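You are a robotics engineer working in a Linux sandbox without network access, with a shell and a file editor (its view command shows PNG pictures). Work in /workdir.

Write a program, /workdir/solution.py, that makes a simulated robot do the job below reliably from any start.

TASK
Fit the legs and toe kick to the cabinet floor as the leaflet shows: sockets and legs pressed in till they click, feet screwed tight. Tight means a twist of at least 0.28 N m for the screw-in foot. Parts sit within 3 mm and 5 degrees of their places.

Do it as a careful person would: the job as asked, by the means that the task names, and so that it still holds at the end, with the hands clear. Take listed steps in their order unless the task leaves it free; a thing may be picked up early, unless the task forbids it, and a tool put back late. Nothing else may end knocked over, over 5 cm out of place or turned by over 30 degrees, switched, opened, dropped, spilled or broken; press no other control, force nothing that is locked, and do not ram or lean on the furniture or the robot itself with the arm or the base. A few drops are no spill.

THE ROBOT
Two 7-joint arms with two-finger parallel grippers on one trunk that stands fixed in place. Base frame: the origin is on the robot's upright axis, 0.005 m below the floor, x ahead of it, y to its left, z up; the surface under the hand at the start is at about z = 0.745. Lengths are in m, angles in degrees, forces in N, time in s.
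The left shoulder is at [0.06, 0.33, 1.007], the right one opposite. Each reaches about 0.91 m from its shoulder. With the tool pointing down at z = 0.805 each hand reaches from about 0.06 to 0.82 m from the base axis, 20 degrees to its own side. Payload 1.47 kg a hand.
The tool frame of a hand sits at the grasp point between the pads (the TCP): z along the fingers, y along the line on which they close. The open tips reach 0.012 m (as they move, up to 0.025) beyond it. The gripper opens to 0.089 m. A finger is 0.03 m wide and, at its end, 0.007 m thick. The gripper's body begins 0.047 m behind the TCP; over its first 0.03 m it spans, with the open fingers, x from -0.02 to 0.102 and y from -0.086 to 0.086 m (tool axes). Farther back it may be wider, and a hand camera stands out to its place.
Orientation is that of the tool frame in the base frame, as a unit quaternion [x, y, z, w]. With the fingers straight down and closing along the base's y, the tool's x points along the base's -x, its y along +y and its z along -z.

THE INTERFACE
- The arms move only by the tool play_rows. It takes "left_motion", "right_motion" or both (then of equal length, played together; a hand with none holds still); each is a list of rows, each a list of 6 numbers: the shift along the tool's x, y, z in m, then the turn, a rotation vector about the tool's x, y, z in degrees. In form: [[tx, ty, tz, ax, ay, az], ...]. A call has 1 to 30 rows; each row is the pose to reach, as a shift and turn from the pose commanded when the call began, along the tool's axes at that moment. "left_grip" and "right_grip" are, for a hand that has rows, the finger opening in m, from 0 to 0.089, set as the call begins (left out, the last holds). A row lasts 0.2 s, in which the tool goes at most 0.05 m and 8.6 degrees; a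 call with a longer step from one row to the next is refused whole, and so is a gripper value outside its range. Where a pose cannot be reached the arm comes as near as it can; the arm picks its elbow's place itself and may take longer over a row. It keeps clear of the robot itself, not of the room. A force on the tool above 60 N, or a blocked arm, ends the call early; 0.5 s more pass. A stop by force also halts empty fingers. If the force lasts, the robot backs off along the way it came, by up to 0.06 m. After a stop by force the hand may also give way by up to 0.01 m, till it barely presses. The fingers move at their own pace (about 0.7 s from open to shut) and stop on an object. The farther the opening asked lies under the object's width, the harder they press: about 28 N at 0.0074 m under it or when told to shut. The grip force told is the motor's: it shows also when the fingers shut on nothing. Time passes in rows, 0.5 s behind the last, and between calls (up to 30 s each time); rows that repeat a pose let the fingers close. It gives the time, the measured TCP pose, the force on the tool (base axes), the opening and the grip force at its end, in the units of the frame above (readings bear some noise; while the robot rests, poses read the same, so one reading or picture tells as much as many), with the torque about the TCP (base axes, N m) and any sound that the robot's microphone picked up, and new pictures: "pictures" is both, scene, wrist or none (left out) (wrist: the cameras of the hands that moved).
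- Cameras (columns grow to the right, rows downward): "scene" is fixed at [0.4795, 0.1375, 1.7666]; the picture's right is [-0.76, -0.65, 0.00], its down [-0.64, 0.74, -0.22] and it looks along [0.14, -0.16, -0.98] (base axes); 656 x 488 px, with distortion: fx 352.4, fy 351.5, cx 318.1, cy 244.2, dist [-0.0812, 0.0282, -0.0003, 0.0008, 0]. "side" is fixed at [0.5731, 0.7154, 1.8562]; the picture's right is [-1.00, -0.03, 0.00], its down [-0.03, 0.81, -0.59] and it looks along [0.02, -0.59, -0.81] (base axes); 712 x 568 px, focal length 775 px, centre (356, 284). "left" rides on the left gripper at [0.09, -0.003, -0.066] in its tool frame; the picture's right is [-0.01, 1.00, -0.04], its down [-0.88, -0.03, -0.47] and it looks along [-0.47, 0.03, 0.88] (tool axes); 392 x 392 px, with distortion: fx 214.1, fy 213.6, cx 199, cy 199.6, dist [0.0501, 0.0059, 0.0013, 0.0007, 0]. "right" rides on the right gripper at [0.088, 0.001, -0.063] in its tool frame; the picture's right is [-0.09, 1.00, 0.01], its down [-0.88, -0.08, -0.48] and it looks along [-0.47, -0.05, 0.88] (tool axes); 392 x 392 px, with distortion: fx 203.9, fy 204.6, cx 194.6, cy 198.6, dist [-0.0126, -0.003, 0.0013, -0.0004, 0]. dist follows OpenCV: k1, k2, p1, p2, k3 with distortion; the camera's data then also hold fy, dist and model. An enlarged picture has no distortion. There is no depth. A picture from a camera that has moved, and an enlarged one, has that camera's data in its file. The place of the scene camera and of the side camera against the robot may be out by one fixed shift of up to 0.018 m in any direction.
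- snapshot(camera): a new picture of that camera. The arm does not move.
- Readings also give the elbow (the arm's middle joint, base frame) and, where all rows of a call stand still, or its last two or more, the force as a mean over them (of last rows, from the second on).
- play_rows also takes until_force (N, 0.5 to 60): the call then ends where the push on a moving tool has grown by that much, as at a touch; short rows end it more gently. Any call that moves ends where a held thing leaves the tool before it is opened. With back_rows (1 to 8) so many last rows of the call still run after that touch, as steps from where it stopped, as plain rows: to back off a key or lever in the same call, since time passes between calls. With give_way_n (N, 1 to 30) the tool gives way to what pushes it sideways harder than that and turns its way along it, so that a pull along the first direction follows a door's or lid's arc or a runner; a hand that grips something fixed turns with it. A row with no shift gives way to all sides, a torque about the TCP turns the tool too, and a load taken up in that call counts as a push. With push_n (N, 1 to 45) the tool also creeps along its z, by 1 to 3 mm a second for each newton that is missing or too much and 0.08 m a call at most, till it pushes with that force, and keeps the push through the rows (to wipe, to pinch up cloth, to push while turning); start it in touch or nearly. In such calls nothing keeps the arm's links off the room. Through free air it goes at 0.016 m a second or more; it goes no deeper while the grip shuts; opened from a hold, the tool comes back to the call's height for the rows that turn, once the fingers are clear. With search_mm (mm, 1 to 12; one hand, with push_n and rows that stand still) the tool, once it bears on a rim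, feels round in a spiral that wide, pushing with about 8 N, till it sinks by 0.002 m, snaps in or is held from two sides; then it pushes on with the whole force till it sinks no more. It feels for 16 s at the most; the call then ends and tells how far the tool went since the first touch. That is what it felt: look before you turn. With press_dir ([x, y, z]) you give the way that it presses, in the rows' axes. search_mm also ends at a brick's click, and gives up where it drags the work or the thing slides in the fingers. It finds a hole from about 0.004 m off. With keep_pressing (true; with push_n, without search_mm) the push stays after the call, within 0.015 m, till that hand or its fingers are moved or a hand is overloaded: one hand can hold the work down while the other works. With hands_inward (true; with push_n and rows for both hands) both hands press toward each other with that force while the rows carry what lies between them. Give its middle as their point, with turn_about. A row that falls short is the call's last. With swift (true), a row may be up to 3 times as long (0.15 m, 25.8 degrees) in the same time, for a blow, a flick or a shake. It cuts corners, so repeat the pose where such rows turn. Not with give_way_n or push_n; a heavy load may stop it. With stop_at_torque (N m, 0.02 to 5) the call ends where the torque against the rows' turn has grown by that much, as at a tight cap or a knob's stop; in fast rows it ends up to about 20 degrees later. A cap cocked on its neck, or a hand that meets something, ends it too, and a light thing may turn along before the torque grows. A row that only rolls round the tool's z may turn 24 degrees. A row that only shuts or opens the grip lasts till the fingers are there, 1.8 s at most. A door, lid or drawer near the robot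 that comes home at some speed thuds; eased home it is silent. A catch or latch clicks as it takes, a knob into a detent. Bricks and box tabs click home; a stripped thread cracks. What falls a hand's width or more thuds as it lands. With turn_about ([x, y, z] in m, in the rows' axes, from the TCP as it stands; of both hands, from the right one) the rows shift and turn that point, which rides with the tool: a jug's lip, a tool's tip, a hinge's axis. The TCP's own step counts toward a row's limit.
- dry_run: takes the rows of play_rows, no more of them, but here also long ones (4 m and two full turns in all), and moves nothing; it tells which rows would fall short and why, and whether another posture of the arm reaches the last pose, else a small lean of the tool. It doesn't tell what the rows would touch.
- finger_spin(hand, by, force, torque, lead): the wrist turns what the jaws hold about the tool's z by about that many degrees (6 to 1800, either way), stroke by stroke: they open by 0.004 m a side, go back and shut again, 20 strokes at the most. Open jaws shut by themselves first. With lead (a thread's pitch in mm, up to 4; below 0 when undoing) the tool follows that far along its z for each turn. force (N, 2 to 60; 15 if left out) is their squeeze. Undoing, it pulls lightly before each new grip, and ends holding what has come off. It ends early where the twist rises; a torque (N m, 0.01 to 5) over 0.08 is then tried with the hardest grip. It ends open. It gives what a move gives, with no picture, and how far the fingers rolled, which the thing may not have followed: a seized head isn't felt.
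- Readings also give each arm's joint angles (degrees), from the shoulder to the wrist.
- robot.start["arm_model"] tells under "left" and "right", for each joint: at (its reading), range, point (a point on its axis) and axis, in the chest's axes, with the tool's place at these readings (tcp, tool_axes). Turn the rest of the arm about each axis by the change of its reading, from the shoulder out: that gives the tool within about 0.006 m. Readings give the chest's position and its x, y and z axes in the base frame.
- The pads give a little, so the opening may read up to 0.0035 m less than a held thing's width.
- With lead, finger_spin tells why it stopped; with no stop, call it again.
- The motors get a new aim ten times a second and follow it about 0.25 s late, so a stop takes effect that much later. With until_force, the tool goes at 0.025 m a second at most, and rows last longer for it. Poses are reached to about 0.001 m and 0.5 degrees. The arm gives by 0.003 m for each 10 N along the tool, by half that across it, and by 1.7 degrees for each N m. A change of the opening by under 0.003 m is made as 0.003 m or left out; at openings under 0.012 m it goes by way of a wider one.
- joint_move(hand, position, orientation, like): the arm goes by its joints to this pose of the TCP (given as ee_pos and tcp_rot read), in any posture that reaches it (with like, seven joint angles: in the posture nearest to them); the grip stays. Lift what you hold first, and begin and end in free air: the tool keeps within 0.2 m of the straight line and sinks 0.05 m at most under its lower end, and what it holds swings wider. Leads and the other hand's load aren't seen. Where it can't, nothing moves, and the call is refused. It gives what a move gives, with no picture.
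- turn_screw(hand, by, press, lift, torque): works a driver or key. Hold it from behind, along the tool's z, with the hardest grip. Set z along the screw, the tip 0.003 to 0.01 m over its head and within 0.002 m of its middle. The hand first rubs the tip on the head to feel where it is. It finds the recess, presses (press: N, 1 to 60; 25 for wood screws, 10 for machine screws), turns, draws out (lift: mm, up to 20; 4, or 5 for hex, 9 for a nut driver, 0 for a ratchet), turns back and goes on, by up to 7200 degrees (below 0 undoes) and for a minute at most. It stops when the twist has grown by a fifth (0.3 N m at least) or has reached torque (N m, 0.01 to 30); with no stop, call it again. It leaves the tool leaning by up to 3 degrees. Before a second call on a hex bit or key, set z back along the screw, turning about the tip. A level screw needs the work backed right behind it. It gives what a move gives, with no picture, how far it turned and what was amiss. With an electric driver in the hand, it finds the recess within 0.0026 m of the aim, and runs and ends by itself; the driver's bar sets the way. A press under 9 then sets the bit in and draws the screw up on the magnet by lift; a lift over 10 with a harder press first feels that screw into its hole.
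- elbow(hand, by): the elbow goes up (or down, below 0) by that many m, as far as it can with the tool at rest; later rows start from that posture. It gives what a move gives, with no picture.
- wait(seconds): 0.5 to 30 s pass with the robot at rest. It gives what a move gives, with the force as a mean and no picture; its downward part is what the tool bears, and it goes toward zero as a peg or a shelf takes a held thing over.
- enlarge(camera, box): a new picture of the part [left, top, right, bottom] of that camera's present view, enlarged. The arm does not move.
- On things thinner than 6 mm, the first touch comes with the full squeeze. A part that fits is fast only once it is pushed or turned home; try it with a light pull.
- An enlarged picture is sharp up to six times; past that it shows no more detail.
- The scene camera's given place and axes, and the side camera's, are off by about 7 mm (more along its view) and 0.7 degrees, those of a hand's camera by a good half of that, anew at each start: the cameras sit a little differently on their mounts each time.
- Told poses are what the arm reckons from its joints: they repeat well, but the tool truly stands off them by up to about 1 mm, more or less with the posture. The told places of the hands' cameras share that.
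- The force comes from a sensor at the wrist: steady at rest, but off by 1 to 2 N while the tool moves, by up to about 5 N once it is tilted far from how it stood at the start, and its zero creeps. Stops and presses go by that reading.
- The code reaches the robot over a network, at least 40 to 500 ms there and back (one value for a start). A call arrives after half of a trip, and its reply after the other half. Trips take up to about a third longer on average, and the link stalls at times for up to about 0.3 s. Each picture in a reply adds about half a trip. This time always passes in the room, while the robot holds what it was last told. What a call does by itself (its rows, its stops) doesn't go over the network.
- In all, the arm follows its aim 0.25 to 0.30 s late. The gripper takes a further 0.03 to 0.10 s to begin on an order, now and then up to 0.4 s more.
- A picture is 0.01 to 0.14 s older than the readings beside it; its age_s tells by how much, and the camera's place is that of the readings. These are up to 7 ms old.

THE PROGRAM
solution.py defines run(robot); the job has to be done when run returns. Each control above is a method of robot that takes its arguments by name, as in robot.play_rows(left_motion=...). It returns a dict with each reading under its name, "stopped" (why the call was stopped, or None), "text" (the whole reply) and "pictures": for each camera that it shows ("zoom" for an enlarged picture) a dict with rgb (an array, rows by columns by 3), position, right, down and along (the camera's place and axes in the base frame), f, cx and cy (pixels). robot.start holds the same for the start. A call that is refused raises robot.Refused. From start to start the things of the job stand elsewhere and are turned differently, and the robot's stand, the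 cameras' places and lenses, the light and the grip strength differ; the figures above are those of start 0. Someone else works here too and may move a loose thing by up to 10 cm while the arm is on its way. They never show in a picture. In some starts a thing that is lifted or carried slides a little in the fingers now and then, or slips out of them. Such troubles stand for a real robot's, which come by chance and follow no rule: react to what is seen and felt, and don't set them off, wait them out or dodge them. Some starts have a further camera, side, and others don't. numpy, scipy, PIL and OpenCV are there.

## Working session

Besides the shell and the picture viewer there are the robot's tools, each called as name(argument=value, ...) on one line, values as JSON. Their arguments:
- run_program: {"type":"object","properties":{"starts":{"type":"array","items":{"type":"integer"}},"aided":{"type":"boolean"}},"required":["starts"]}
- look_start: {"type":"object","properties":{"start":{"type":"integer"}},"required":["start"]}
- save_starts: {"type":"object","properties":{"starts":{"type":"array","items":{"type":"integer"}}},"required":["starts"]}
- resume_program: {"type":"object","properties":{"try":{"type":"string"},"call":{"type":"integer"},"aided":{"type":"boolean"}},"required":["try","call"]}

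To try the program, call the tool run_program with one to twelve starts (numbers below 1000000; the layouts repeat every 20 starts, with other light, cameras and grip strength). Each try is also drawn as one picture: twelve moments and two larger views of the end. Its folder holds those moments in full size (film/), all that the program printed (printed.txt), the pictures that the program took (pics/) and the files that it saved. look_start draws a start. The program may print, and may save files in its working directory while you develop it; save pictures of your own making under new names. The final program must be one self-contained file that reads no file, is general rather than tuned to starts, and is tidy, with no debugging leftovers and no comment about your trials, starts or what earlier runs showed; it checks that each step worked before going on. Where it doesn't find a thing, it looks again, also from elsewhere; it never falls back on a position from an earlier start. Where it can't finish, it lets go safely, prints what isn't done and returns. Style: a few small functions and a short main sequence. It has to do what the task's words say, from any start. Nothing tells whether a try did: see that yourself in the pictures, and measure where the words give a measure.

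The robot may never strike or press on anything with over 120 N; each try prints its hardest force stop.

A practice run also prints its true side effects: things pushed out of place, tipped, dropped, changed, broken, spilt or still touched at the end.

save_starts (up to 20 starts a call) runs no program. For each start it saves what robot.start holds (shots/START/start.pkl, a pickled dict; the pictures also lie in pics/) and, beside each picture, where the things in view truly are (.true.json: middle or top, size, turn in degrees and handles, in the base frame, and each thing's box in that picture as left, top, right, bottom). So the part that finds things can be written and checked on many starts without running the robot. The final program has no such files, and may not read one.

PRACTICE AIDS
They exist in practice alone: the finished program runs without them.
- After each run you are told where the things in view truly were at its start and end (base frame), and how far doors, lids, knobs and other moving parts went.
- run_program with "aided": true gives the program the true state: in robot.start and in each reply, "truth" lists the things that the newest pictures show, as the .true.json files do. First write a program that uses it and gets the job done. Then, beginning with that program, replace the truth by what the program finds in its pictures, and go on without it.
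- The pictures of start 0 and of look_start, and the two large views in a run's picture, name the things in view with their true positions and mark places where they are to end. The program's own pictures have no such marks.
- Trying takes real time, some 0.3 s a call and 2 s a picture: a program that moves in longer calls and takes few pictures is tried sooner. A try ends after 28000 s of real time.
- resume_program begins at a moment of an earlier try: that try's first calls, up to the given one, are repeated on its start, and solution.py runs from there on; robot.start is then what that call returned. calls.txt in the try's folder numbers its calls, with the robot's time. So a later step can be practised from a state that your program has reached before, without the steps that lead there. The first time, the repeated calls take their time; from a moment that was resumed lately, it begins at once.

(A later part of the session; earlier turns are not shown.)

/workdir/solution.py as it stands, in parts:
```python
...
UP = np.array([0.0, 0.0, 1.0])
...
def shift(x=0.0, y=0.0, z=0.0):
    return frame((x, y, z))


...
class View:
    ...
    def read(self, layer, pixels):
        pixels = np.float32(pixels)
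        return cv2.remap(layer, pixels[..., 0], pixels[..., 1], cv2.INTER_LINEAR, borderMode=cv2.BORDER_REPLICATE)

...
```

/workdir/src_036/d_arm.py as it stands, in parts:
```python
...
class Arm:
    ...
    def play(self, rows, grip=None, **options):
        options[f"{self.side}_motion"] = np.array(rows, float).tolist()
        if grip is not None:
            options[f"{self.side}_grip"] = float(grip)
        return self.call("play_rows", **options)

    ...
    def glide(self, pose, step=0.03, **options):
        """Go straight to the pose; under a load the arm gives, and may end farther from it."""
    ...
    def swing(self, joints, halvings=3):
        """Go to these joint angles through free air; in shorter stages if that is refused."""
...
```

```bash
cd /workdir && cat src/g_job.py
```

```text
# ---------------------------------------------------------------- the steps

TABLE_HEIGHT = 0.745  # roughly; the panel's holes tell it exactly
PITCH = 0.004
TIGHT, HARD_STOP = 0.36, 0.55  # N m: the twist asked for plus the sensor's error, and one that shows the thread's end
ROUNDS, MOVES = 12, 50  # how often to look round anew, and the moves in one round, at most


class Fitter:
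    """Looks, picks, inserts, presses and screws, with one arm at a time."""

    def __init__(self, robot):
        self.arms = [Arm(robot, side) for side in ("right", "left")]
        self.bench = Bench(shift(z=TABLE_HEIGHT + PANEL_THICKNESS), 1)
        self.surveys = 0
        self.push = 24  # N, on a foot while it is tightened

    @property
    def out(self):
        return [arm for arm in self.arms if not arm.parked]

    def other(self, arm):
        return next(other for other in self.arms if other is not arm)

    def nearest_arm(self, part):
        return min(self.arms, key=lambda arm: length(part.middle - arm.shoulder))

    def travel(self, arm, pose):
        """Bring the hand to the pose, with the other arm out of the way."""
        if not self.other(arm).parked:
            self.park(self.other(arm))
        self.move_over(arm, pose)

    def park(self, arm):
        aside = arm.shoulder + [0.24, 0.23 * arm.outward, 0.05]
        self.move_over(arm, shift(*aside) @ turn(z=45 * arm.outward) @ turn(x=180))
        arm.parked = True

    def move_over(self, arm, pose):
        """Rise as far as needed, swing over and come down to the pose, or as near to it as the arm can."""
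        arm.parked, chart = False, self.bench.chart(0.015)
        points = np.vstack([thing.points for thing in (hand(np.eye(4), arm.opening), arm.load) if thing])
        for level in self.bench.table + np.arange(0.06, 0.36, 0.02):
            start, end = (shift(z=max(level - tool[2, 3], 0)) @ tool for tool in (arm.pose, pose))
            path = np.linspace(arm.solve([start], arm["joint angles"])[0][0], arm.solve([end])[0][0], 40)
            if self.bench.clearance(chart, arm, path, points).min() > 0.015:
                break
        if level > arm.pose[2, 3] + 0.002:
            arm.glide(arm.tool_at(path[0]))
        # Only short swings are sure to follow the path that was checked.
        for index in np.linspace(0, len(path) - 1, int(np.ptp(path[:, :6], axis=0).max() / 55) + 2, dtype=int):
            if index or np.abs(path[0] - arm["joint angles"]).max() > 12:
                arm.swing(path[index])
        if level > pose[2, 3]:
            arm.glide(arm.tool_at(arm.solve([pose], path[-1])[0][0]))

    def look_at(self, arm, target, *stance):
        """The view of the target from that stance, in a list that is empty if the arm cannot get there."""
        try:
            self.travel(arm, arm.aim(target, *stance))
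        except arm.robot.Refused:
            return []
        return [arm.look()]

    def look_around(self, arm):
        """Views of this arm's side of the table, from other places each time."""
        stances = (0.2, 0.08, 0, 28), (0.2, 0.33, 0, 28), (0.05, 0.4, 70, 10), (-0.05, 0.27, -100, 10), (0, 0, -55, 30)
        middle = self.bench.panel.middle + turn(z=137 * self.surveys)[:3, 0] * 0.02 * min(self.surveys, 3)
        arm.grip(OPEN)
        return [view for x, y, roll, lean in stances
                for view in self.look_at(arm, middle + [x, y * arm.outward, 0], 0.35, roll * arm.outward, lean)]

    def calibrate_cameras(self):
        """Find the bare panel and calibrate both hand cameras on it. Returns the views taken."""
        level = self.bench.panel.pose[2, 3]
        tries = (find_panel(view, level) for x, y in product((0.45, 0.6, 0.3), (0, 0.15, -0.15))
                 for view in self.look_at(self.arms[y > 0], np.array([x, y, level]), 0.4))
        guess = next(filter(None, tries), None)
        if not guess:
            raise Setback("the panel is not to be seen")
        self.bench, sessions = Bench(*guess), []
        for arm in self.arms:
            sessions.append(self.look_around(arm))
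            for distance, roll, lean in (0.27, -120, 0), (0.24, -30, 35), (0.24, 55, 35), (0.27, 120, 0):
                sessions[-1] += self.look_at(arm, guess[0][:3, 3], distance, roll * arm.outward, lean)
        pose, scale, corrections = calibrate(sessions, *guess)
        for arm, views, correction in zip(self.arms, sessions, corrections):
            arm.correction = correction
            for view in views:
                view.pose = view.pose @ correction
        self.bench = Bench(pose, scale)
        return sum(sessions, [])

    def survey(self):
        """Look round with both hands and find everything anew."""
        views = sum(map(self.look_around, self.arms), []) if self.surveys else self.calibrate_cameras()
        self.surveys += 1
        self.bench.survey(views)
        if closer := [view for part in self.bench.loose for view in self.look_closer(part, views)]:
            self.bench.survey(views + closer)
        for part in self.bench.loose:
            if part.kind == "leg":
                self.find_open_end(part)
        self.bench.settle()

    def look_closer(self, part, views):
        """More views of a part that was seen only once, or that seems to have fallen over."""
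        arm = self.nearest_arm(part)
        doubtful = len(best_views(views, part.middle)) < 2 or part.kind != "leg" and part.tilt > 30
        return [view for roll in (-60, 60) if doubtful for view in self.look_at(arm, part.middle, 0.33, roll, 40)]

    def find_open_end(self, leg):
        """Look at one end of a leg, in doubt at both, and turn its model round if the bore is at the other."""
        arm = self.nearest_arm(leg)
        tools = np.array([about(leg.middle, leg.pose[:3, 1] * tilt) @ arm.aim(leg.middle, 0.25, roll)
                          for tilt in (-40, 0, 40) for roll in range(-150, 151, 30)
                          if abs(turn(*leg.pose[:3, 1] * tilt)[:3, 2] @ leg.pose[:3, 2]) > 0.55])
        eyes = (tools @ arm.mount)[:, :3, 3]
        ends = np.sign((eyes - leg.middle) @ leg.pose[:3, 2])
        sight = np.linspace(leg.middle + 0.02 * UP, eyes - 0.08 * UP, 30)
        hidden = (self.bench.chart(0.018, leg)[cell_of(sight)] > sight[..., 2]).any(axis=0)
        stretch = length(tools[:, :3] @ [0, 0, -0.25, 1] - arm.shoulder)
        costs, evidence = np.minimum(self.bench.costs(arm, tools, arm.opening), 1000) + 500 * hidden + stretch, 0
        for _ in range(2):
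            best = costs.argmin()
            self.travel(arm, tools[best])
            view = arm.look(leg.middle)
            tube = replace(leg, solids=leg.solids[:1])
            evidence += bore_evidence(view, fit([view], [tube], [0.004, 0.004, 0, 0, 0, 4], above=nest_level(leg))[0])
            if abs(evidence) > 0.5:
                break
            costs[ends == ends[best]] += 300
            costs[best] = np.inf
        if evidence < 0:
            leg.pose = upended(leg).pose

    def pick(self, arm, tool, part):
        """Look at the part from close by, take it and lift it."""
        bench, rocking = self.bench, 2 * (8 < part.tilt % 90 < 82)
        arm.grip(bench.opening(part.kind))
        self.travel(arm, raised(tool, HOVER))
        seen, share = fit([arm.look()], [part], [0.005, 0.005, 0.0002, rocking, rocking, 4], above=nest_level(part),
                          others=[other for other in bench.loose + bench.fitted if other is not part],
                          reaches=(0.009, 0.006, 0.004, 0.002))
        if share < 0.4:
            raise Setback(f"the {part.kind} is not where it was")
        arm.straddle(bench.above_ground(seen.pose @ inverse(part.pose) @ tool, seen), KINDS[part.kind].spare)
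        arm.grip(0)
        arm.load = between_fingers(seen.at(inverse(arm.pose) @ propped_up(seen).pose))
        if not toppled(seen):
            self.check_grip(arm)
        bench.loose.remove(part)
        arm.rise(0.06 if toppled(seen) else 0.03)
        self.check_grip(arm)

    def pick_by_ring(self, part):
        """Lift a toe kick that lies with its rings up by one of them. Returns the arm."""
        bench, opening = self.bench, 0.07
        tools = [part.pose @ shift(*ring.middle) @ turn(x=-90) @ turn(z=heading) @ shift(z=-0.012)
                 for ring in part.solids[1:] for heading in (-90, 90)]
        _, arm, tool = min(((cost, arm, tool) for arm in self.arms
                            for cost, tool in zip(bench.costs(arm, tools, opening, part), tools)), key=itemgetter(0))
        bench.failed.append(tool)  # should it come to this again, another grasp is tried
        arm.grip(opening)
        self.travel(arm, raised(tool, HOVER))
        arm.straddle(tool, 0.005)
        arm.grip(0)
        arm.held = part
        bench.loose.remove(part)
        arm.rise(HOVER)
        return arm

    def hold_flat(self, arm):
        """Hold the toe kick out, rings up and its top toward the other hand. Returns that hand's pose to take it."""
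        bench, other = self.bench, self.other(arm)
        place = min(bench.options([other], bench.home("toe kick", 0), None).values(), key=itemgetter(0))
        headings = 90 - 90 * other.outward + np.arange(-45, 46, 15)
        flat = shift(0.52, 0, bench.table + 0.25) @ [turn(z=heading) @ turn(x=-90) for heading in headings]
        gives, takes = flat @ inverse(arm.load.pose), flat @ inverse(place.part.pose) @ place.tool
        best = np.argmin(bench.costs(arm, gives, OPEN) + bench.costs(other, takes, OPEN))
        self.travel(arm, gives[best])
        return takes[best]

    def hand_over(self, arm):
        """Pass the toe kick to the other hand. Returns that arm."""
        other, tool = self.other(arm), self.hold_flat(arm)
        other.grip(self.bench.opening("toe kick"))
        self.move_over(other, tool @ shift(z=-0.1))
        other.glide(tool, 0.004, until_force=8)
        other.grip(0)
        other.held, arm.load = arm.held, None
        arm.grip(arm.opening + 0.025)
        arm.glide(arm.pose @ shift(z=-0.1))
        self.check_grip(other)
        return other

    def turn_upright(self, arm):
        """Show the toe kick to the other hand, which takes it if it is upside down. Returns the arm that has it."""
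        other = self.other(arm)
        arm.load = upended(arm.load)
        self.hold_flat(arm)
        self.move_over(other, other.aim(arm.held.middle, 0.27))
        arm.held = refit_toe_kick(other.look(), arm.held, hand(arm.pose, arm.opening))
        return arm if arm.load.pose[2, 2] < 0 else self.hand_over(arm)

    def check_grip(self, arm, kind=None):
        kind = kind or arm.load.kind
        if abs(arm.opening - KINDS[kind].width * self.bench.scale) > 0.006:
            raise Setback(f"the {kind} is not properly in the hand")

    def track_load(self, arm, view):
        across = arm.pose[:3, 1]
        held, share = fit([view], [arm.held], [0.002, 0.001, 0, 0.1, 0.2, 5], np.c_[np.cross(across, UP), across, UP],
                          reaches=(0.005, 0.004, 0.003, 0.002, 0.002, 0.001), either=True)
        if share < 0.22:
            raise Setback(f"the {held.kind} has twisted in the hand")
        arm.held = held

    def gauge(self, arm, tool, seat):
        """Touch the load down beside its seat, to feel how far it has slid in the fingers."""
        bench, kind = self.bench, arm.load.kind

        def over_rim(height):
            hovering = bench.home(kind, seat, KINDS[kind].entry * bench.scale + height)
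            return tool_to_put(arm.load, hovering, tool) @ shift(y=0.008)

        self.travel(arm, over_rim(0.04))
        bench.track_panel([arm.look()], [arm.held])
        arm.glide(over_rim(0.035))
        slid = arm.lower(over_rim(-0.012), 4) - 0.012
        self.check_grip(arm)
        if slid < -0.011:
            raise Setback("the seat is not where it was")
        if slid > 0.0015 and kind == "foot":
            raise Setback("the foot has slid in the fingers and may be askew")
        arm.held = arm.held.at(shift(z=-slid) @ arm.held.pose)

    def insert(self, arm, tool, seat):
        """Line the held part up by eye and lower it into its seat; if it lands on the rim, try beside."""
        bench, kind = self.bench, arm.load.kind
        entry = KINDS[kind].entry * bench.scale
        for x, y in (0, 0), (1, 0), (-1, 0), (0, 0), (0, 1), (0, -1), (2, 0), (-2, 0):
            if x == y == 0:
                self.gauge(arm, tool, seat)
            arm.glide(shift(z=entry + 0.015) @ tool_to_put(arm.load, bench.home(kind, seat), tool), 0.01)
            view = arm.look()
            self.track_load(arm, view)
            bench.track_panel([view], others=[arm.held])
            goal = tool_to_put(arm.load, bench.home(kind, seat), tool)
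            goal[:3, 3] += 0.001 * (x * np.cross(UP, goal[:3, 1]) + y * goal[:3, 1])
            arm.glide(shift(z=entry + 0.006) @ goal, 0.01)
            arm.glide(shift(z=entry + 0.003) @ goal)
            gap = arm.lower(goal, 11)
            if kind == "toe kick" and gap < 0.008:  # a ring may have caught on its leg
                gap = arm.ease_down(goal)
            self.check_grip(arm)
            if gap < KINDS[kind].lodged * bench.scale:
                bench.seated[kind, seat] = gap
                return self.release(arm)
        raise Setback(f"the {kind} does not go into its seat")

    def put_down(self, arm, tool, part):
        goal = tool if toppled(part, 8) else tool_to_put(arm.load, part, tool)
        self.travel(arm, shift(z=0.04) @ goal)
        arm.lower(shift(z=-0.003) @ goal, 4, 0.003)
        self.check_grip(arm)
        self.bench.loose.append(part)
        self.release(arm)
        arm.glide(raised(arm.pose, 0.045))

    def release(self, arm):
        arm.grip(self.bench.opening(arm.load.kind))
        arm.load = None

    def reach_over(self, part, tip_height, opening, headings):
        """Bring a hand straight over a seated part, with the tips at this height on it. Returns the arm."""
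        bench = self.bench

        def tool(heading):
            return part.pose @ shift(z=tip_height + fingertip(max(opening - 0.013, 0))) @ turn(z=heading) @ turn(x=180)

        tools = [tool(heading) for heading in headings]
        choices = [(cost + length(as_row(inverse(arm.pose) @ pose) * [300, 300, 300, 0.5, 0.5, 0.5]), arm, pose)
                   for arm in self.arms for pose, cost in zip(tools, bench.costs(arm, shift(z=0.03) @ tools, opening))]
        _, arm, pose = min(choices, key=itemgetter(0))
        row = as_row(inverse(arm.pose) @ pose)
        if opening and length(row[:2]) < 0.005 and length(row[3:]) < 10:
            arm.glide(pose)
            return arm
        for other in self.out:
            other.rise(0.045)
        arm.grip(opening)
        self.travel(arm, shift(z=0.04) @ pose)
        before = bench.panel.pose
        bench.track_panel([arm.look()])
        pose = bench.panel.pose @ inverse(before) @ pose
        arm.glide(shift(z=0.025 if opening else 0.006) @ pose)
        if arm.lower(pose, 4, 0.003) > 0.005:
            raise Setback(f"the {part.kind} stands too high in its seat")
        return arm

    def press_home(self, part):
        """Push until the part clicks: a socket held by its cup, a leg under the closed fingertips."""
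        scale = self.bench.scale
        if part.kind == "socket":
            arm = self.reach_over(part, 0.009 * scale, self.bench.opening("socket"), (0, 180))
            arm.grip(0)
        else:
            arm = self.reach_over(part, LEG_LENGTH * scale, 0, ROUND)
        for force in (44, 53):
            arm.press(force)
            if any(other.clicked for other in self.arms):
                break
        if part.kind == "socket":
            arm.grip(self.bench.opening("socket"))
        arm.rise(0.04)
        if not any(other.clicked for other in self.arms):
            raise Setback(f"the {part.kind} did not click")

    def screw_down(self, seat):
        """Run the foot down its thread, stroke by stroke, until the twist rises. Returns the arm."""
        bench, place, opening = self.bench, ("foot", seat), self.bench.opening("foot")
        arm = self.reach_over(bench.home(*place, bench.seated[place]), 0.024 * bench.scale, opening, ROUND)
        for _ in range(6):
            arm.regrip(opening, -160 - arm.roll)
            self.check_grip(arm, "foot")
            stopped = arm.play(helix(np.arange(1, 31) * 10.5, PITCH * bench.scale), stop_at_torque=0.12)
            bench.seated[place] = max(bench.seated[place] - (arm.roll + 160) / 360 * PITCH * bench.scale, 0)
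            if stopped:
                break
        if arm.roll > 90:
            arm.regrip(opening, -90)
        return arm

    def screw_tight(self, seat):
        """Tighten the foot while pressing on it, so that the panel does not turn along."""
        arm, twists = self.screw_down(seat), np.zeros(1)
        heights = [arm.pose[2, 3]]
        arm.play(np.zeros((4, 6)), push_n=self.push, keep_pressing=True)
        while len(twists) < 22 and twists[-1] < HARD_STOP and np.sum(twists > TIGHT) < 6:
            heights.append(arm.pose[2, 3])
            if heights[-2] - heights[-1] > 0.0012:  # the pads slide down the head
                self.push = max(self.push - 9, 10)
            if heights[0] - heights[-1] > 0.006:
                break
            arm.play(helix([1.5, 2.5, 2.5], PITCH), push_n=self.push, keep_pressing=True)
            twists = np.r_[twists, arm["moment"][2]]
        arm.play(np.zeros((3, 6)), push_n=1)
        arm.grip(self.bench.opening("foot"))
        arm.rise(0.04)
        if twists.max() <= TIGHT or self.bench.seated["foot", seat] > 0.003:
            raise Setback("the foot is not screwed down tight")

    def move_next(self, kind):
        """Bring a part into a free seat, or to where it can be taken better."""
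        bench = self.bench
        for part in filter(rings_up, bench.loose) if kind == "toe kick" else ():
            arm = self.turn_upright(self.hand_over(self.pick_by_ring(part)))
            return self.insert(arm, arm.pose, 0)
        _, pick, place, seat = bench.next_move(self.arms, kind)
        for arm in self.arms:
            arm.clicked = False
        try:
            self.pick(pick.arm, pick.tool, pick.part)
            if seat is None:
                self.put_down(place.arm, place.tool, place.part)
            else:
                self.insert(self.turn_upright(place.arm) if toppled(pick.part, 8) else place.arm, place.tool, seat)
        except (Setback, pick.arm.robot.Refused):
            if pick.part in bench.loose:
                bench.failed.append(pick.tool)
            elif pick.arm.holds:
                bench.failed.append(place.tool)
                self.put_down(pick.arm, pick.tool, pick.part)
            raise
        if seat is None and kind != "leg":
            self.survey()

    def fasten(self, kind, seat):
        if kind == "foot":
            self.screw_tight(seat)
        elif kind != "toe kick":
            self.press_home(self.bench.home(kind, seat))
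        self.bench.seated[kind, seat] = 0
        self.bench.fast.add((kind, seat))

    def fit_all(self):
        for _ in range(MOVES):
            for place in self.bench.seated.keys() - self.bench.fast:
                self.fasten(*place)
            if not self.bench.unfinished():
                return
            self.move_next(self.bench.unfinished()[0][0])

    def let_go(self):
        """Lower whatever a hand still holds until it bears, release it and withdraw."""
        for arm in self.out:
            if arm.holds:
                arm.lower(shift(z=self.bench.table - arm.held.bottom) @ arm.pose, 4, 0.005)
            arm.load = None
            arm.grip(min(arm.opening + 0.013, OPEN))
            arm.rise(HOVER)
            arm.grip(OPEN)

    def stand_clear(self):
        for arm in self.out:
            self.park(arm)


def between_fingers(part):
    """A part's pose in the tool frame once the pads have centred it and turned it flat between them."""
    axis = part.pose[:3, 1 if part.kind == "toe kick" else 2]
    wanted = axis * ([0, 1, 0] if part.kind == "toe kick" else [1, 0, 1])
    twist = np.degrees(np.cross(axis, wanted / length(wanted)))
    return part.at(shift(y=-part.middle[1]) @ about(part.middle, twist) @ part.pose)


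def tool_to_put(load, part, like):
    """The tool pose that puts the load at the part's pose; of equal ones, that which is turned most like `like`."""
    spins = KINDS[part.kind].spins
    tools = [part.pose @ turn(z=spin) @ inverse(load.pose) for spin in (spins if len(spins) <= 2 else range(360))]
    return max(tools, key=lambda tool: np.sum(tool[:3, :3] * like[:3, :3]))


def attempt(*steps):
    try:
        for step in steps:
            step()
    except Exception as trouble:  # whatever it was, a hand may have to let go and look again
        print("Setback:", trouble)


def run(robot):
    fitter = Fitter(robot)
    for _ in range(ROUNDS):
        if fitter.bench.unfinished():
            attempt(fitter.let_go, fitter.survey, fitter.fit_all)
    attempt(fitter.let_go, fitter.stand_clear)
    left = [f"{kind} {seat + 1}" for kind, seat in fitter.bench.unfinished()]
    print("Not done: " + ", ".join(left) if left else "All parts are fitted.")
```

```bash
cd /workdir && cat src/d_arm.py
```

```text
# ---------------------------------------------------------------- one arm

JOINT_STIFFNESS = np.array([1500, 1500, 1000, 1000, 1000, 800, 800])  # N m per radian


class Arm:
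    def __init__(self, robot, side):
        self.robot, self.side, self.reading = robot, side, robot.start
        model = {name: np.array(value) for name, value in robot.start["arm_model"][side].items()}
        chest = frame(robot.start["chest position"], np.transpose(robot.start["chest axes"]))
        self.zero, self.tool = model["at"], chest @ frame(model["tcp"], model["tool_axes"].T)
        self.pivots, self.axes = apply(chest, model["point"]), model["axis"] @ chest[:3, :3].T
        self.limits = model["range"].T + [[8], [-8]]
        self.limits[:, 3] = 38, 155  # the elbow is neither stretched nor folded
        self.limits[1, 0] = 70  # the upper arm stays off the chest
        self.shoulder, self.outward = self.pivots[0], np.sign(self.pivots[0, 1])
        self.camera = View(robot.start["pictures"][side])
        self.mount = inverse(self.pose) @ self.camera.pose
        self.correction, self.load, self.clicked, self.parked = np.eye(4), None, False, False

    def __getitem__(self, name):
        return np.array(self.reading[f"{self.side}_{name}"], float)

    @property
    def pose(self):
        return frame(self["ee_pos"], Rotation.from_quat(self["tcp_rot"]).as_matrix())

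    @property
    def opening(self):
        return float(self["grip_width"])

    @property
    def holds(self):
        return self.load is not None and self.opening > 0.008

    @property
    def held(self):
        """The load in the base frame."""
        return self.load.at(self.pose @ self.load.pose)

    @held.setter
    def held(self, part):
        self.load = part.at(inverse(self.pose) @ part.pose)

    def forward(self, joints):
        """Tool poses, wrist positions and Jacobians for rows of joint angles."""
        poses, pivots, axes = np.tile(np.eye(4), (len(joints), 1, 1)), [], []
        for pivot, axis, change in zip(self.pivots, self.axes, np.radians(joints - self.zero).T):
            pivots.append(poses[:, :3, :3] @ pivot + poses[:, :3, 3])
            axes.append(poses[:, :3, :3] @ axis)
            turns = Rotation.from_rotvec(np.outer(change, axis)).as_matrix()
            poses = poses @ frame(pivot - turns @ pivot, turns)
        poses = poses @ self.tool
        rates = np.concatenate([np.cross(axes, poses[:, :3, 3] - pivots), axes], axis=2)
        return poses, pivots[5], rates.transpose(1, 2, 0)

    def tool_at(self, joints):
        return self.forward(joints[None])[0][0]

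    def solve(self, poses, like=None):
        """Joint angles, elbow up, that come nearest to the poses, and which of the poses they reach."""
        poses, weights = np.array(poses), np.array([1, 1, 1, 0.3, 0.3, 0.3])
        joints = np.zeros((len(poses), 7)) + ([0, 0, 0, 90, 0, 70, 0] if like is None else like)
        if like is None:
            joints[:, 0] = self.bearing(poses[:, :3, 3] - 0.25 * poses[:, :3, 2]) * self.axes[0, 2]
            tools, _, rates = self.forward(joints)
            turns = Rotation.from_matrix(poses[:, :3, :3] @ tools[:, :3, :3].transpose(0, 2, 1)).as_quat()
            joints[:, 6] = 2 * np.degrees(np.arctan2((turns[:, :3] * rates[:, 3:, 6]).sum(axis=1), turns[:, 3]))
        for _ in range(30):
            tools, _, rates = self.forward(joints)
            turns = Rotation.from_matrix(poses[:, :3, :3] @ tools[:, :3, :3].transpose(0, 2, 1)).as_rotvec()
            misses = np.c_[poses[:, :3, 3] - tools[:, :3, 3], turns] * weights
            rates = rates * weights[:, None]
            pull = np.einsum("nij,ni->nj", rates, misses)
            held = ((joints <= self.limits[0]) & (pull < 0)) | ((joints >= self.limits[1]) & (pull > 0))
            held[:, 2], held[:, 6] = True, False
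            damping = np.eye(7) * np.where(held, 1e3, 3e-4)[:, None]
            steps = np.degrees(np.linalg.solve(rates.transpose(0, 2, 1) @ rates + damping, pull[..., None])[..., 0])
            joints = joints + steps * 25 / np.maximum(np.abs(steps).max(axis=1, keepdims=True), 25)
            joints[:, :6], joints[:, 6] = np.clip(joints, *self.limits)[:, :6], (joints[:, 6] + 180) % 360 - 180
        return joints, (length(misses) < 5e-4) & (np.abs(joints[:, 6]) < self.limits[1, 6])

    def bearing(self, points):
        offsets = points - self.shoulder
        return np.degrees(np.arctan2(offsets[..., 1], offsets[..., 0]))

    def aim(self, target, distance, roll=0, lean=28):
        """The tool pose whose camera looks at the target; without roll, the camera is on the far side."""
        tool = turn(z=self.bearing(target) + roll) @ turn(x=180) @ turn(y=lean)
        return shift(*(target - apply(tool @ self.mount, distance * UP))) @ tool

    def call(self, control, **arguments):
        self.reading = getattr(self.robot, control)(**arguments)
        self.clicked |= any(sound in str(self.reading.get("heard")) for sound in ("snap", "click"))
        if self.reading["stopped"] and not arguments.keys() & {"until_force", "stop_at_torque", "push_n"}:
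            raise Setback(self.reading["stopped"])
        return self.reading["stopped"]

    def play(self, rows, grip=None, **options):
        options[f"{self.side}_motion"] = np.array(rows, float).tolist()
        if grip is not None:
            options[f"{self.side}_grip"] = float(grip)
        return self.call("play_rows", **options)

    def grip(self, opening):
        self.play([np.zeros(6)], opening)

    def glide(self, pose, step=0.03, **options):
        """Go straight to the pose; under a load the arm gives, and may end farther from it."""
        tolerance = max(0.005, 0.0007 * options.get("until_force", 0))
        for _ in range(2):
            row = as_row(inverse(self.pose) @ pose)
            count = min(int(max(length(row[:3]) / step, length(row[3:]) / 8)) + 1, 29)
            stopped = self.play(np.outer(np.r_[1:count + 1, count] / count, row), **options)
            if stopped or length((pose - self.pose)[:3, 3]) < tolerance:
                return
        raise Setback("a pose is out of reach")

    def lower(self, pose, force, step=0.002):
        """Go down to the pose, or until something bears that force. Returns the height left."""
        self.glide(pose, step, until_force=force)
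        return self.pose[2, 3] - pose[2, 3]

    def ease_down(self, pose):
        """While the load hangs above the pose, lift it a little and press it down beside. Returns the height left."""
        self.press(5)
        for heading in range(0, 1080, 135):
            gap = self.pose[2, 3] - pose[2, 3]
            if gap > 0.001:
                self.glide(shift(*0.0018 * turn(z=heading)[:2, 0], gap + 0.003) @ pose, 0.002)
                self.press(7)
        return self.pose[2, 3] - pose[2, 3]

    def touching_side(self):
        """After a touch from above: 1 or -1, the side along the tool's y on which the hand bears."""
        before = self["moment"]
        self.glide(shift(z=-0.003) @ self.pose)
        return np.sign(np.cross(UP, self["moment"] - before) @ self.pose[:3, 1])

    def straddle(self, pose, spare):
        """Lower the open fingers round a part. One that lands on something moves off it, nudging the part along."""
        self.glide(raised(pose, 0.04))
        gap = self.lower(pose, 6, 0.004)
        for _ in range(4):
            if gap > spare:
                pose = pose @ shift(y=-0.0045 * self.touching_side())
                self.rise(0.005)
                self.glide(raised(pose, gap + 0.002), 0.002, until_force=6)
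                gap = self.lower(pose, 6, 0.004)
        if gap > spare:
            raise Setback("the fingers do not get down beside the part")
        if gap > 0.0015:
            self.rise(0.001)

    def rise(self, height):
        self.play(np.outer(np.linspace(0, height, int(height / 0.016) + 2)[1:], np.r_[self.pose[2, :3], 0, 0, 0]))

    def swing(self, joints, halvings=3):
        """Go to these joint angles through free air; in shorter stages if that is refused."""
        pose = self.tool_at(joints)
        try:
            self.call("joint_move", hand=self.side, position=pose[:3, 3].tolist(), like=joints.tolist(),
                      orientation=Rotation.from_matrix(pose[:3, :3]).as_quat().tolist())
        except self.robot.Refused:
            if not halvings:
                raise
            for stage in (self["joint angles"] + joints) / 2, joints:
                self.swing(stage, halvings - 1)

    def look(self, detail=None):
        """The hand camera's view: whole, or enlarged round a point."""
        fingers = Thing("fingers", hand(self.pose, self.opening).solids[:10], self.pose)
        if detail is None:
            return View(self.robot.snapshot(camera=self.side)["pictures"][self.side], self.correction, fingers)
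        pixel = np.clip(self.camera.project(detail, self.pose @ self.mount), 55, self.camera.size - 55).astype(int)
        reply = self.robot.enlarge(camera=self.side, box=np.r_[pixel - 55, pixel + 55].tolist())
        return View(reply["pictures"]["zoom"], self.correction, fingers)

    @property
    def roll(self):
        """The last joint's angle, counted about the tool's z."""
        return self["joint angles"][6] * np.sign(self.axes[6] @ self.tool[:3, 2])

    def regrip(self, opening, roll):
        self.grip(opening)
        count = int(abs(roll) / 23) + 1
        self.play(np.outer(np.arange(1, count + 1) / count, [0, 0, 0, 0, 0, roll]))
        self.grip(0)

    def press(self, force):
        """Push straight down. The aim leads the way the arm gives, so that the work is not shoved aside."""
        axes = self.pose[:3, :3]
        rates = axes.T @ self.forward(self["joint angles"][None])[2][0, :3]
        give = rates / JOINT_STIFFNESS @ rates.T + np.diag([1.5e-4, 1.5e-4, 3e-4])
        self.play(np.outer(np.arange(3, force + 27, 3), np.r_[give @ -axes[2], 0, 0, 0]), until_force=force)
```

```bash
cd /workdir && python - <<'E'
import re
p='src/g_job.py'; s=open(p).read()
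old="        arm.glide(arm.pose @ shift(z=-0.1))\n"
assert s.count(old)==1
s=s.replace(old,"        arm.withdraw(0.1)\n")
open(p,'w').write(s)
p='src/d_arm.py'; s=open(p).read()
old="    def swing(self, joints, halvings=3):\n"
new='''    def withdraw(self, distance):
        """Back away along the fingers, as far as the arm can."""
        self.play(np.outer(np.linspace(0, distance, 5)[1:], np.r_[-UP, 0, 0, 0]))

'''+old
assert s.count(old)==1
s=s.replace(old,new)
open(p,'w').write(s)
E
grep -n "^UP" src/*.py; cat dev/handover.py; python dev/calls.py 49 474 484 j | cut -c1-200;  python dev/calls.py 1 464 480 j | cut -c1-200; ./build.sh && cat dev/handover.py >> solution.py && python -c "import ast;ast.parse(open('solution.py').read())"
```

```text
src/a_geometry.py:21:UP = np.array([0.0, 0.0, 1.0])

# ======== experiment: lay the toe kick down badly, recover it, insert it
_unf = Bench.unfinished
Bench.unfinished = lambda s: [p for p in _unf(s) if p[1] < 2 and p[0] != 'foot']
Bench.missing = lambda s, kind: (1 if kind == 'toe kick' else 4) - sum(k == kind for k, _ in s.seated) > sum(p.kind == kind for p in s.loose)
_ss = Bench.search_seats
Bench.search_seats = lambda s, v: _ss(s, v)
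def _nm(s, arms, kind):
    M = [m[0] for p in s.loose if p.kind == kind and (m := s.first_moves(arms, p))]
    if not M: raise Setback('no move ' + kind)
    return min(M, key=lambda m: m.cost)
Bench.next_move = _nm
_K = [None]; _put = _Rec._put
def _p2(s, name, k, r):
    _put(s, name, k, r); _K[0] = ([x for x in s.truth if x['name'] == 'toe kick'] or _K)[0]
_Rec._put = _p2
def _err(p):
    return ((np.array(_K[0]['centre']) - apply(p.pose, np.array([0, .01325, .042]) * _F[0].bench.scale)) @ p.pose[:3, :3] * 1e3).round()
_wrap(Fitter, 'survey', lambda r, f: print('Found', *[f'{p.tilt:.0f} {_err(p)}' for p in f.bench.loose if p.kind == 'toe kick'], 'true', _K[0]['tilt']))
_refit = refit_toe_kick; _cheat = [0]; _modes = []
def refit_toe_kick(view, part, holder):
    p = _refit(view, part, holder)
    return upended(p) if _cheat[0] else p
_rel = Fitter.release
def _release(f, arm):
    b = f.bench
    if arm.load.kind != 'toe kick' or ('toe kick', 0) not in b.seated: return _rel(f, arm)
    rng = np.random.default_rng(_R.n)
    if not _modes: _modes.extend(['end', 'drop', 'upside', 'flat'])
    arm.look(); mode = _modes.pop(); print('Inserted', arm.side, 'tilt', _K[0]['tilt'], _err(b.home('toe kick', 0)), 'next', mode)
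    if mode == 'end': return _rel(f, arm)
    del b.seated['toe kick', 0]; b.failed = []; arm.rise(0.06)
    if mode == 'upside':
        _cheat[0] = 1
        try: arm = f.turn_upright(arm)
        finally: _cheat[0] = 0
    p = model('toe kick', b.scale, turn(z=-90 + rng.uniform(-10, 10) + 180 * (mode == 'flat')) @ turn(x=dict(flat=-45, upside=20, drop=0)[mode]))
    p = resting(p, b.panel.middle[:2] + [rng.uniform(0.17, 0.19) if mode != 'drop' else rng.uniform(0.1, 0.2), 0], b.table + (0.04 if mode != 'drop' else rng.uniform(0.06, 0.12)))
    f.travel(arm, tool_to_put(arm.load, p, arm.pose)); arm.load = None; arm.play(np.zeros((6, 6)), 0.024 if mode == 'drop' else 0.06, until_force=40)
    raise Setback('laid down')
Fitter.release = _release
ROUNDS = 6
474 joint r t=1036   [ 470.6 -177.9  990.9] tilt77 F [-1.5 -3.4  1.9] w43.7   [-12  -8   2 146  87  75 -48]
475 joint r t=1038   [ 488.7 -112.2  933.5] tilt88 F [-1.5 -3.1  2.2] w43.7   [ -3   2  10 155 130  72 -73]
476 play_ r t=1042 17 {'force': 8} [459.1 -60.3 943.6] tilt90 F [-1.7 -3.8  1.9] w43.7   [  6  -4  19 160 159  68 -80]
477 play_ r t=1043 1 {'grip': 0.0} [459.3 -60.4 943.8] tilt90 F [-1.4 -4.1  2.5] w16.0   [  6  -4  19 160 159  68 -81]
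478 play_ l t=1044 1 {'grip': 0.069} [546.2 -98.1 995.9] tilt0 F [ 0.3 -0.9 -0.8] w68.9   [ 40  38   3  58  -2  83 -93]
479 play_ l t=1046 5  [ 543.9  -97.  1070.4] tilt0 F [ 0.3 -0.5 -0.9] w68.9   [ 41  51   2  24  -2 106 -93]
480 play_ l t=1047 2  [ 543.   -96.2 1070.8] tilt0 F [ 0.  -0.6 -1. ] w68.9   [ 41  49   2  28  -1 104 -93]
481 play_ r t=1053 30 {'force': 4} [459.1 -60.6 811.1] tilt89 F [-1.8 -3.4  2. ] w15.7  hand): the force on the tool changed by as mu [  6  30  14 154 153  89 -98]
482 play_ r t=1054 1 {'grip': 0.029} [460.8 -58.5 816.2] tilt90 F [-1.6 -2.7 11.5] w26.9   [  6  30  14 154 153  89 -97]
483 play_ r t=1055 4  [458.9 -61.1 871.7] tilt90 F [-1.3 -3.7  2.1] w28.3   [  5  15  17 158 156  81 -91]
484 play_ r t=1056 1 {'grip': 0.089} [459.  -60.9 871.7] tilt90 F [-1.3 -3.6  2. ] w88.8   [  5  15  17 158 156  81 -91]
464 play_ l t=972 1 {'grip': 0.044} [ 300.4  559.8 1057.3] tilt0 F [ 0.3 -0.5  0.3] w43.5   [-43 -29  -1 129   0  80   2]
465 joint l t=974   [ 546.2  383.5 1037. ] tilt45 F [-0.4  0.  -0.4] w43.5   [-23  21  -1  84  35 103  75]
466 joint l t=977   [604.6 128.8 957.7] tilt89 F [ 0.  -0.5 -0.3] w43.5   [ -5  73   5  38  68 126 153]
467 play_ l t=981 19 {'force': 8} [581.7  62.2 953.8] tilt90 F [ 0.4 -0.4 -0.6] w43.5   [  2  80   8  28  68 127 158]
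468 play_ l t=982 1 {'grip': 0.0} [581.9  62.2 954.3] tilt90 F [ 0.3 -1.   0.6] w16.3   [  2  80   8  28  68 127 158]
469 play_ r t=984 1 {'grip': 0.071} [ 622.   -26.  1008.9] tilt0 F [ 0.6 -0.3  0.4] w71.0   [ 28  36   0  60   0  84 -16]
470 play_ r t=985 5  [ 620.9  -26.  1085.1] tilt0 F [0.9 0.2 0.4] w71.0   [ 28  48   0  27   0 106 -16]
471 play_ r t=986 2  [ 620.8  -26.4 1086. ] tilt0 F [0.6 0.3 0.4] w71.0   [ 28  49   1  24  -1 107 -16]
472 play_ r t=987 1 {'grip': 0.084} [ 620.9  -26.4 1085.8] tilt0 F [0.7 0.3 0.6] w84.5   [ 28  49   1  24  -1 107 -16]
473 play_ r t=988 4  [ 619.5  -26.7 1088.1] tilt0 F [0.5 0.1 0.7] w84.5   [ 28  48   0  26   0 106 -16]
474 play_ r t=989 1 {'grip': 0.089} [ 619.6  -26.8 1088.2] tilt0 F [ 0.6 -0.1  0.6] w89.0   [ 28  48   0  26   0 106 -16]
475 play_ l t=992 30 {'force': 4} [580.6  63.  904.9] tilt90 F [ 0.3 -0.5 -0.7] w16.3   [  1  88  19  20  58 125 159]
476 play_ l t=993 30 {'force': 4} [578.   63.6 884.1] tilt90 F [ 0.2 -0.2 -0.8] w16.3   [  0  90  22  21  53 124 157]
477 play_ r t=994 1 {'grip': 0.089} [ 619.6  -26.8 1088.2] tilt0 F [0.5 0.1 0.4] w89.0   [ 28  48   0  25   0 106 -16]
478 play_ r t=995 4  [ 618.9  -27.9 1091.3] tilt0 F [0.6 0.2 0.3] w89.0   [ 28  49   0  23   0 108 -16]
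479 play_ r t=996 1 {'grip': 0.089} [ 618.9  -28.  1091.1] tilt0 F [0.5 0.2 0.5] w89.0   [ 28  49   0  23   0 108 -16]
480 play_ l t=997 27 {'force': 4} [575.8  63.5 873. ] tilt89 F [-0.4 -0.4 -0.8] w16.3  nd): the force on the tool changed by as much [  0  92  28  20  46 123 158]
```

run_program(starts=[43,49,1], aided=true)

```text
start 43: the program ran to its end; ended at 1077 s after 523 calls; force stops 0; side effects: none; picture: runs/040_start43/film.png
truly, at the start (base frame, m): cabinet floor panel middle [0.441, 0.01, 0.739], turned -92.0 degrees; toe kick middle [0.653, -0.017, 0.795], turned 81.0 degrees; leg socket middle [0.508, 0.345, 0.76], turned 104.0 degrees; leg socket middle [0.534, 0.244, 0.76], turned 104.0 degrees; leg socket middle [0.421, 0.323, 0.76], turned 104.0 degrees; leg socket middle [0.371, 0.212, 0.748], turned 90.0 degrees; cabinet leg middle [0.535, -0.252, 0.773], turned 130.0 degrees; cabinet leg middle [0.46, -0.445, 0.747], turned 168.0 degrees; cabinet leg middle [0.691, -0.394, 0.747], turned 84.0 degrees; cabinet leg middle [0.599, -0.34, 0.773], turned 164.0 degrees; screw-in foot middle [0.376, -0.258, 0.755], turned -47.0 degrees; screw-in foot middle [0.38, -0.349, 0.755], turned -61.0 degrees; screw-in foot middle [0.464, -0.255, 0.755], turned -61.0 degrees; screw-in foot middle [0.532, -0.413, 0.749], turned -11.0 degrees; leg parts board middle [0.476, -0.299, 0.741], turned -88.0 degrees; toe kick parts board middle [0.658, -0.011, 0.748], turned -99.0 degrees
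truly, at the end (base frame, m): cabinet floor panel middle [0.439, 0.009, 0.739], turned -92.0 degrees; toe kick middle [0.493, 0.006, 0.794], turned 88.0 degrees; leg socket middle [0.508, 0.345, 0.76], turned 104.0 degrees; leg socket middle [0.476, -0.08, 0.757], turned 88.0 degrees; leg socket middle [0.421, 0.323, 0.76], turned 104.0 degrees; leg socket middle [0.483, 0.096, 0.757], turned 88.0 degrees; cabinet leg middle [0.476, -0.08, 0.792], turned 146.0 degrees; cabinet leg middle [0.46, -0.445, 0.747], turned 168.0 degrees; cabinet leg middle [0.691, -0.394, 0.747], turned 84.0 degrees; cabinet leg middle [0.483, 0.096, 0.792], turned -152.0 degrees; screw-in foot middle [0.376, -0.258, 0.755], turned -47.0 degrees; screw-in foot middle [0.38, -0.349, 0.755], turned -61.0 degrees; screw-in foot middle [0.464, -0.255, 0.755], turned -61.0 degrees; screw-in foot middle [0.532, -0.413, 0.749], turned -11.0 degrees; leg parts board middle [0.476, -0.299, 0.741], turned -88.0 degrees
[70] Found 0 [0. 0. 1.] true 0
[208] Inserted right tilt 0 [ 0. -0.  0.] next flat
[214] Setback: laid down
[259] Found 94 [ 0. -1. -1.] true 94
[299] Inserted right tilt 1 [ 0. -0.  0.] next upside
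[324] Setback: laid down
[364] Found true 180
[364] Setback: no move toe kick
[400] Found true 180
[400] Setback: no move toe kick
[438] Found 2 [-0. -1.  0.] true 180
[458] Inserted right tilt 179 [-0. -2.  7.] next drop
[463] Setback: laid down
[499] Found 0 [-1.  1.  2.] true 180
[517] Inserted right tilt 179 [ 1. -1.  5.] next end
[523] All parts are fitted.
[523] calls 523 sim 1076.5 real 1431 cpu 508

start 49: the program ran to its end; ended at 1038 s after 484 calls; force stops 0; side effects: none; picture: runs/040_start49/film.png
truly, at the start (base frame, m): cabinet floor panel middle [0.491, -0.044, 0.743], turned -103.0 degrees; toe kick middle [0.685, -0.109, 0.797], turned -96.0 degrees; leg socket middle [0.6, 0.257, 0.764], turned 71.0 degrees; leg socket middle [0.568, 0.16, 0.764], turned 71.0 degrees; leg socket middle [0.516, 0.285, 0.764], turned 71.0 degrees; leg socket middle [0.406, 0.178, 0.752], turned 70.0 degrees; cabinet leg middle [0.551, -0.318, 0.777], turned 90.0 degrees; cabinet leg middle [0.541, -0.407, 0.777], turned -58.0 degrees; cabinet leg middle [0.606, -0.525, 0.751], turned -68.0 degrees; cabinet leg middle [0.707, -0.362, 0.751], turned -38.0 degrees; screw-in foot middle [0.396, -0.3, 0.759], turned 65.0 degrees; screw-in foot middle [0.386, -0.389, 0.759], turned 150.0 degrees; screw-in foot middle [0.471, -0.24, 0.753], turned 4.0 degrees; screw-in foot middle [0.454, -0.487, 0.753], turned 133.0 degrees; leg parts board middle [0.487, -0.356, 0.745], turned -97.0 degrees; toe kick parts board middle [0.7, -0.11, 0.752], turned -96.0 degrees
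truly, at the end (base frame, m): cabinet floor panel middle [0.487, -0.043, 0.743], turned -103.0 degrees; toe kick middle [0.538, -0.053, 0.793], turned -102.0 degrees; leg socket middle [0.506, -0.136, 0.76], turned -102.0 degrees; leg socket middle [0.545, 0.034, 0.76], turned -102.0 degrees; leg socket middle [0.516, 0.285, 0.764], turned 71.0 degrees; leg socket middle [0.406, 0.178, 0.752], turned 70.0 degrees; cabinet leg middle [0.506, -0.136, 0.795], turned 116.0 degrees; cabinet leg middle [0.545, 0.034, 0.795], turned -14.0 degrees; cabinet leg middle [0.606, -0.525, 0.751], turned -68.0 degrees; cabinet leg middle [0.707, -0.362, 0.751], turned -38.0 degrees; screw-in foot middle [0.396, -0.3, 0.759], turned 65.0 degrees; screw-in foot middle [0.386, -0.389, 0.759], turned 150.0 degrees; screw-in foot middle [0.471, -0.24, 0.753], turned 4.0 degrees; screw-in foot middle [0.454, -0.487, 0.753], turned 133.0 degrees; leg parts board middle [0.487, -0.356, 0.745], turned -97.0 degrees
[73] Found 0 [0. 0. 0.] true 0
[194] Inserted right tilt 0 [-1. -1.  1.] next flat
[199] Setback: laid down
[250] Found 93 [-0. -0.  0.] true 93
[289] Inserted right tilt 1 [ 0. -1.  1.] next upside
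[314] Setback: laid down
[363] Found 152 [-0. -0. -0.] true 152
[405] Inserted left tilt 0 [ 0. -0.  1.] next drop
[410] Setback: laid down
[459] Found 1 [ 0. -1.  1.] true 0
[478] Inserted right tilt 0 [-1. -1.  1.] next end
[484] All parts are fitted.
[484] calls 484 sim 1038.4 real 1462 cpu 575

start 1: the program ran to its end; ended at 920 s after 459 calls; force stops 0; side effects: none; picture: runs/040_start1/film.png
truly, at the start (base frame, m): cabinet floor panel middle [0.361, 0.011, 0.755], turned -178.0 degrees; toe kick middle [0.563, 0.045, 0.812], turned -82.0 degrees; leg socket middle [0.422, 0.376, 0.777], turned 94.0 degrees; leg socket middle [0.461, 0.224, 0.777], turned -131.0 degrees; leg socket middle [0.33, 0.369, 0.777], turned 94.0 degrees; leg socket middle [0.25, 0.257, 0.764], turned 21.0 degrees; cabinet leg middle [0.46, -0.203, 0.79], turned -62.0 degrees; cabinet leg middle [0.366, -0.419, 0.764], turned 51.0 degrees; cabinet leg middle [0.519, -0.362, 0.764], turned -12.0 degrees; cabinet leg middle [0.583, -0.184, 0.764], turned 76.0 degrees; screw-in foot middle [0.298, -0.205, 0.772], turned -82.0 degrees; screw-in foot middle [0.299, -0.297, 0.772], turned 118.0 degrees; screw-in foot middle [0.388, -0.204, 0.772], turned -45.0 degrees; screw-in foot middle [0.39, -0.296, 0.772], turned 93.0 degrees; leg parts board middle [0.399, -0.25, 0.757], turned -89.0 degrees; toe kick parts board middle [0.578, 0.047, 0.765], turned -82.0 degrees
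truly, at the end (base frame, m): cabinet floor panel middle [0.36, 0.01, 0.755], turned -179.0 degrees; toe kick middle [0.36, -0.045, 0.808], turned -179.0 degrees; leg socket middle [0.27, -0.033, 0.773], turned 1.0 degrees; leg socket middle [0.45, -0.03, 0.773], turned -179.0 degrees; leg socket middle [0.33, 0.369, 0.777], turned 94.0 degrees; leg socket middle [0.25, 0.257, 0.764], turned 21.0 degrees; cabinet leg middle [0.45, -0.03, 0.809], turned -49.0 degrees; cabinet leg middle [0.366, -0.419, 0.764], turned 51.0 degrees; cabinet leg middle [0.519, -0.362, 0.764], turned -12.0 degrees; cabinet leg middle [0.27, -0.033, 0.809], turned 48.0 degrees; screw-in foot middle [0.298, -0.205, 0.772], turned -82.0 degrees; screw-in foot middle [0.299, -0.297, 0.772], turned 118.0 degrees; screw-in foot middle [0.388, -0.204, 0.772], turned -45.0 degrees; screw-in foot middle [0.39, -0.296, 0.772], turned 93.0 degrees; leg socket parts board middle [0.38, 0.319, 0.757], turned -86.0 degrees; yellow cloth middle [0.568, 0.613, 0.769], its own corners [[0.468, 0.554, 0.747], [0.567, 0.588, 0.747], [0.691, 0.699, 0.747], [0.552, 0.552, 0.747]], 25% lying open
[68] Found 0 [-0.  0.  1.] true 0
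[207] Inserted right tilt 0 [ 1. -1.  1.] next flat
[213] Setback: laid down
[253] Found 95 [ 0. -0. -0.] true 95
[291] Inserted left tilt 0 [ 0. -1.  1.] next upside
[317] Setback: laid down
[351] Found 8 [-3. -5.  5.] true 180
[391] Inserted left tilt 0 [ 0. -2.  1.] next drop
[396] Setback: laid down
[433] Found 0 [-1. -0.  1.] true 0
[453] Inserted right tilt 0 [ 0. -0.  1.] next end
[459] All parts are fitted.
[459] calls 459 sim 920.1 real 1136 cpu 273
```

```bash
cd /workdir; cat runs/036_start134/printed.txt; grep -n "def toppled" -B12 -A50 src/*.py | cut -d- -f3- | head -150
```

```text
Setback: stopped (left hand): the held thing left the tool; the commanded pose is now the measured one
Setback: a pose is out of reach
Setback: stopped in row 4 (left hand): the held thing left the tool; the commanded pose is now the measured one
Setback: a pose is out of reach
Setback: a pose is out of reach
Setback: the toe kick is not where it was
Setback: a pose is out of reach
Setback: the toe kick is not properly in the hand
Setback: a pose is out of reach
Setback: the foot is not properly in the hand
Setback: no foot found that can be brought to a free seat
Setback: no foot found that can be brought to a free seat
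Not done: foot 4

def squared_up(part):
    """The same part; if it is round, spun about its axis so that its y axis is level."""
    if len(KINDS[part.kind].spins) <= 2:
        return part
    return part.at(part.pose @ turn(z=np.degrees(np.arctan2(part.pose[2, 1], part.pose[2, 0]))))


def upended(part):
    return squared_up(part.at(about(part.middle, 180 * part.pose[:3, 1]) @ part.pose))


src/c_parts.py:82:def toppled(part, by=40):
    return part.kind == "toe kick" and part.tilt > by


def rings_up(part):
    return part.kind == "toe kick" and part.pose[2, 1] < -0.8


def propped_up(part):
    """A toppled toe kick as if the jaws had shut on its higher edge, taken for its top; any other part as it is."""
    part = upended(part) if toppled(part, 90) else part
    if not toppled(part):
        return part
    edge, hinge = part.middle + 0.028 * part.pose[:3, 2], part.pose[:3, 0] * np.sign(part.pose[2, 1])
    return part.at(about(edge, (40 - part.tilt) * hinge) @ part.pose)
```

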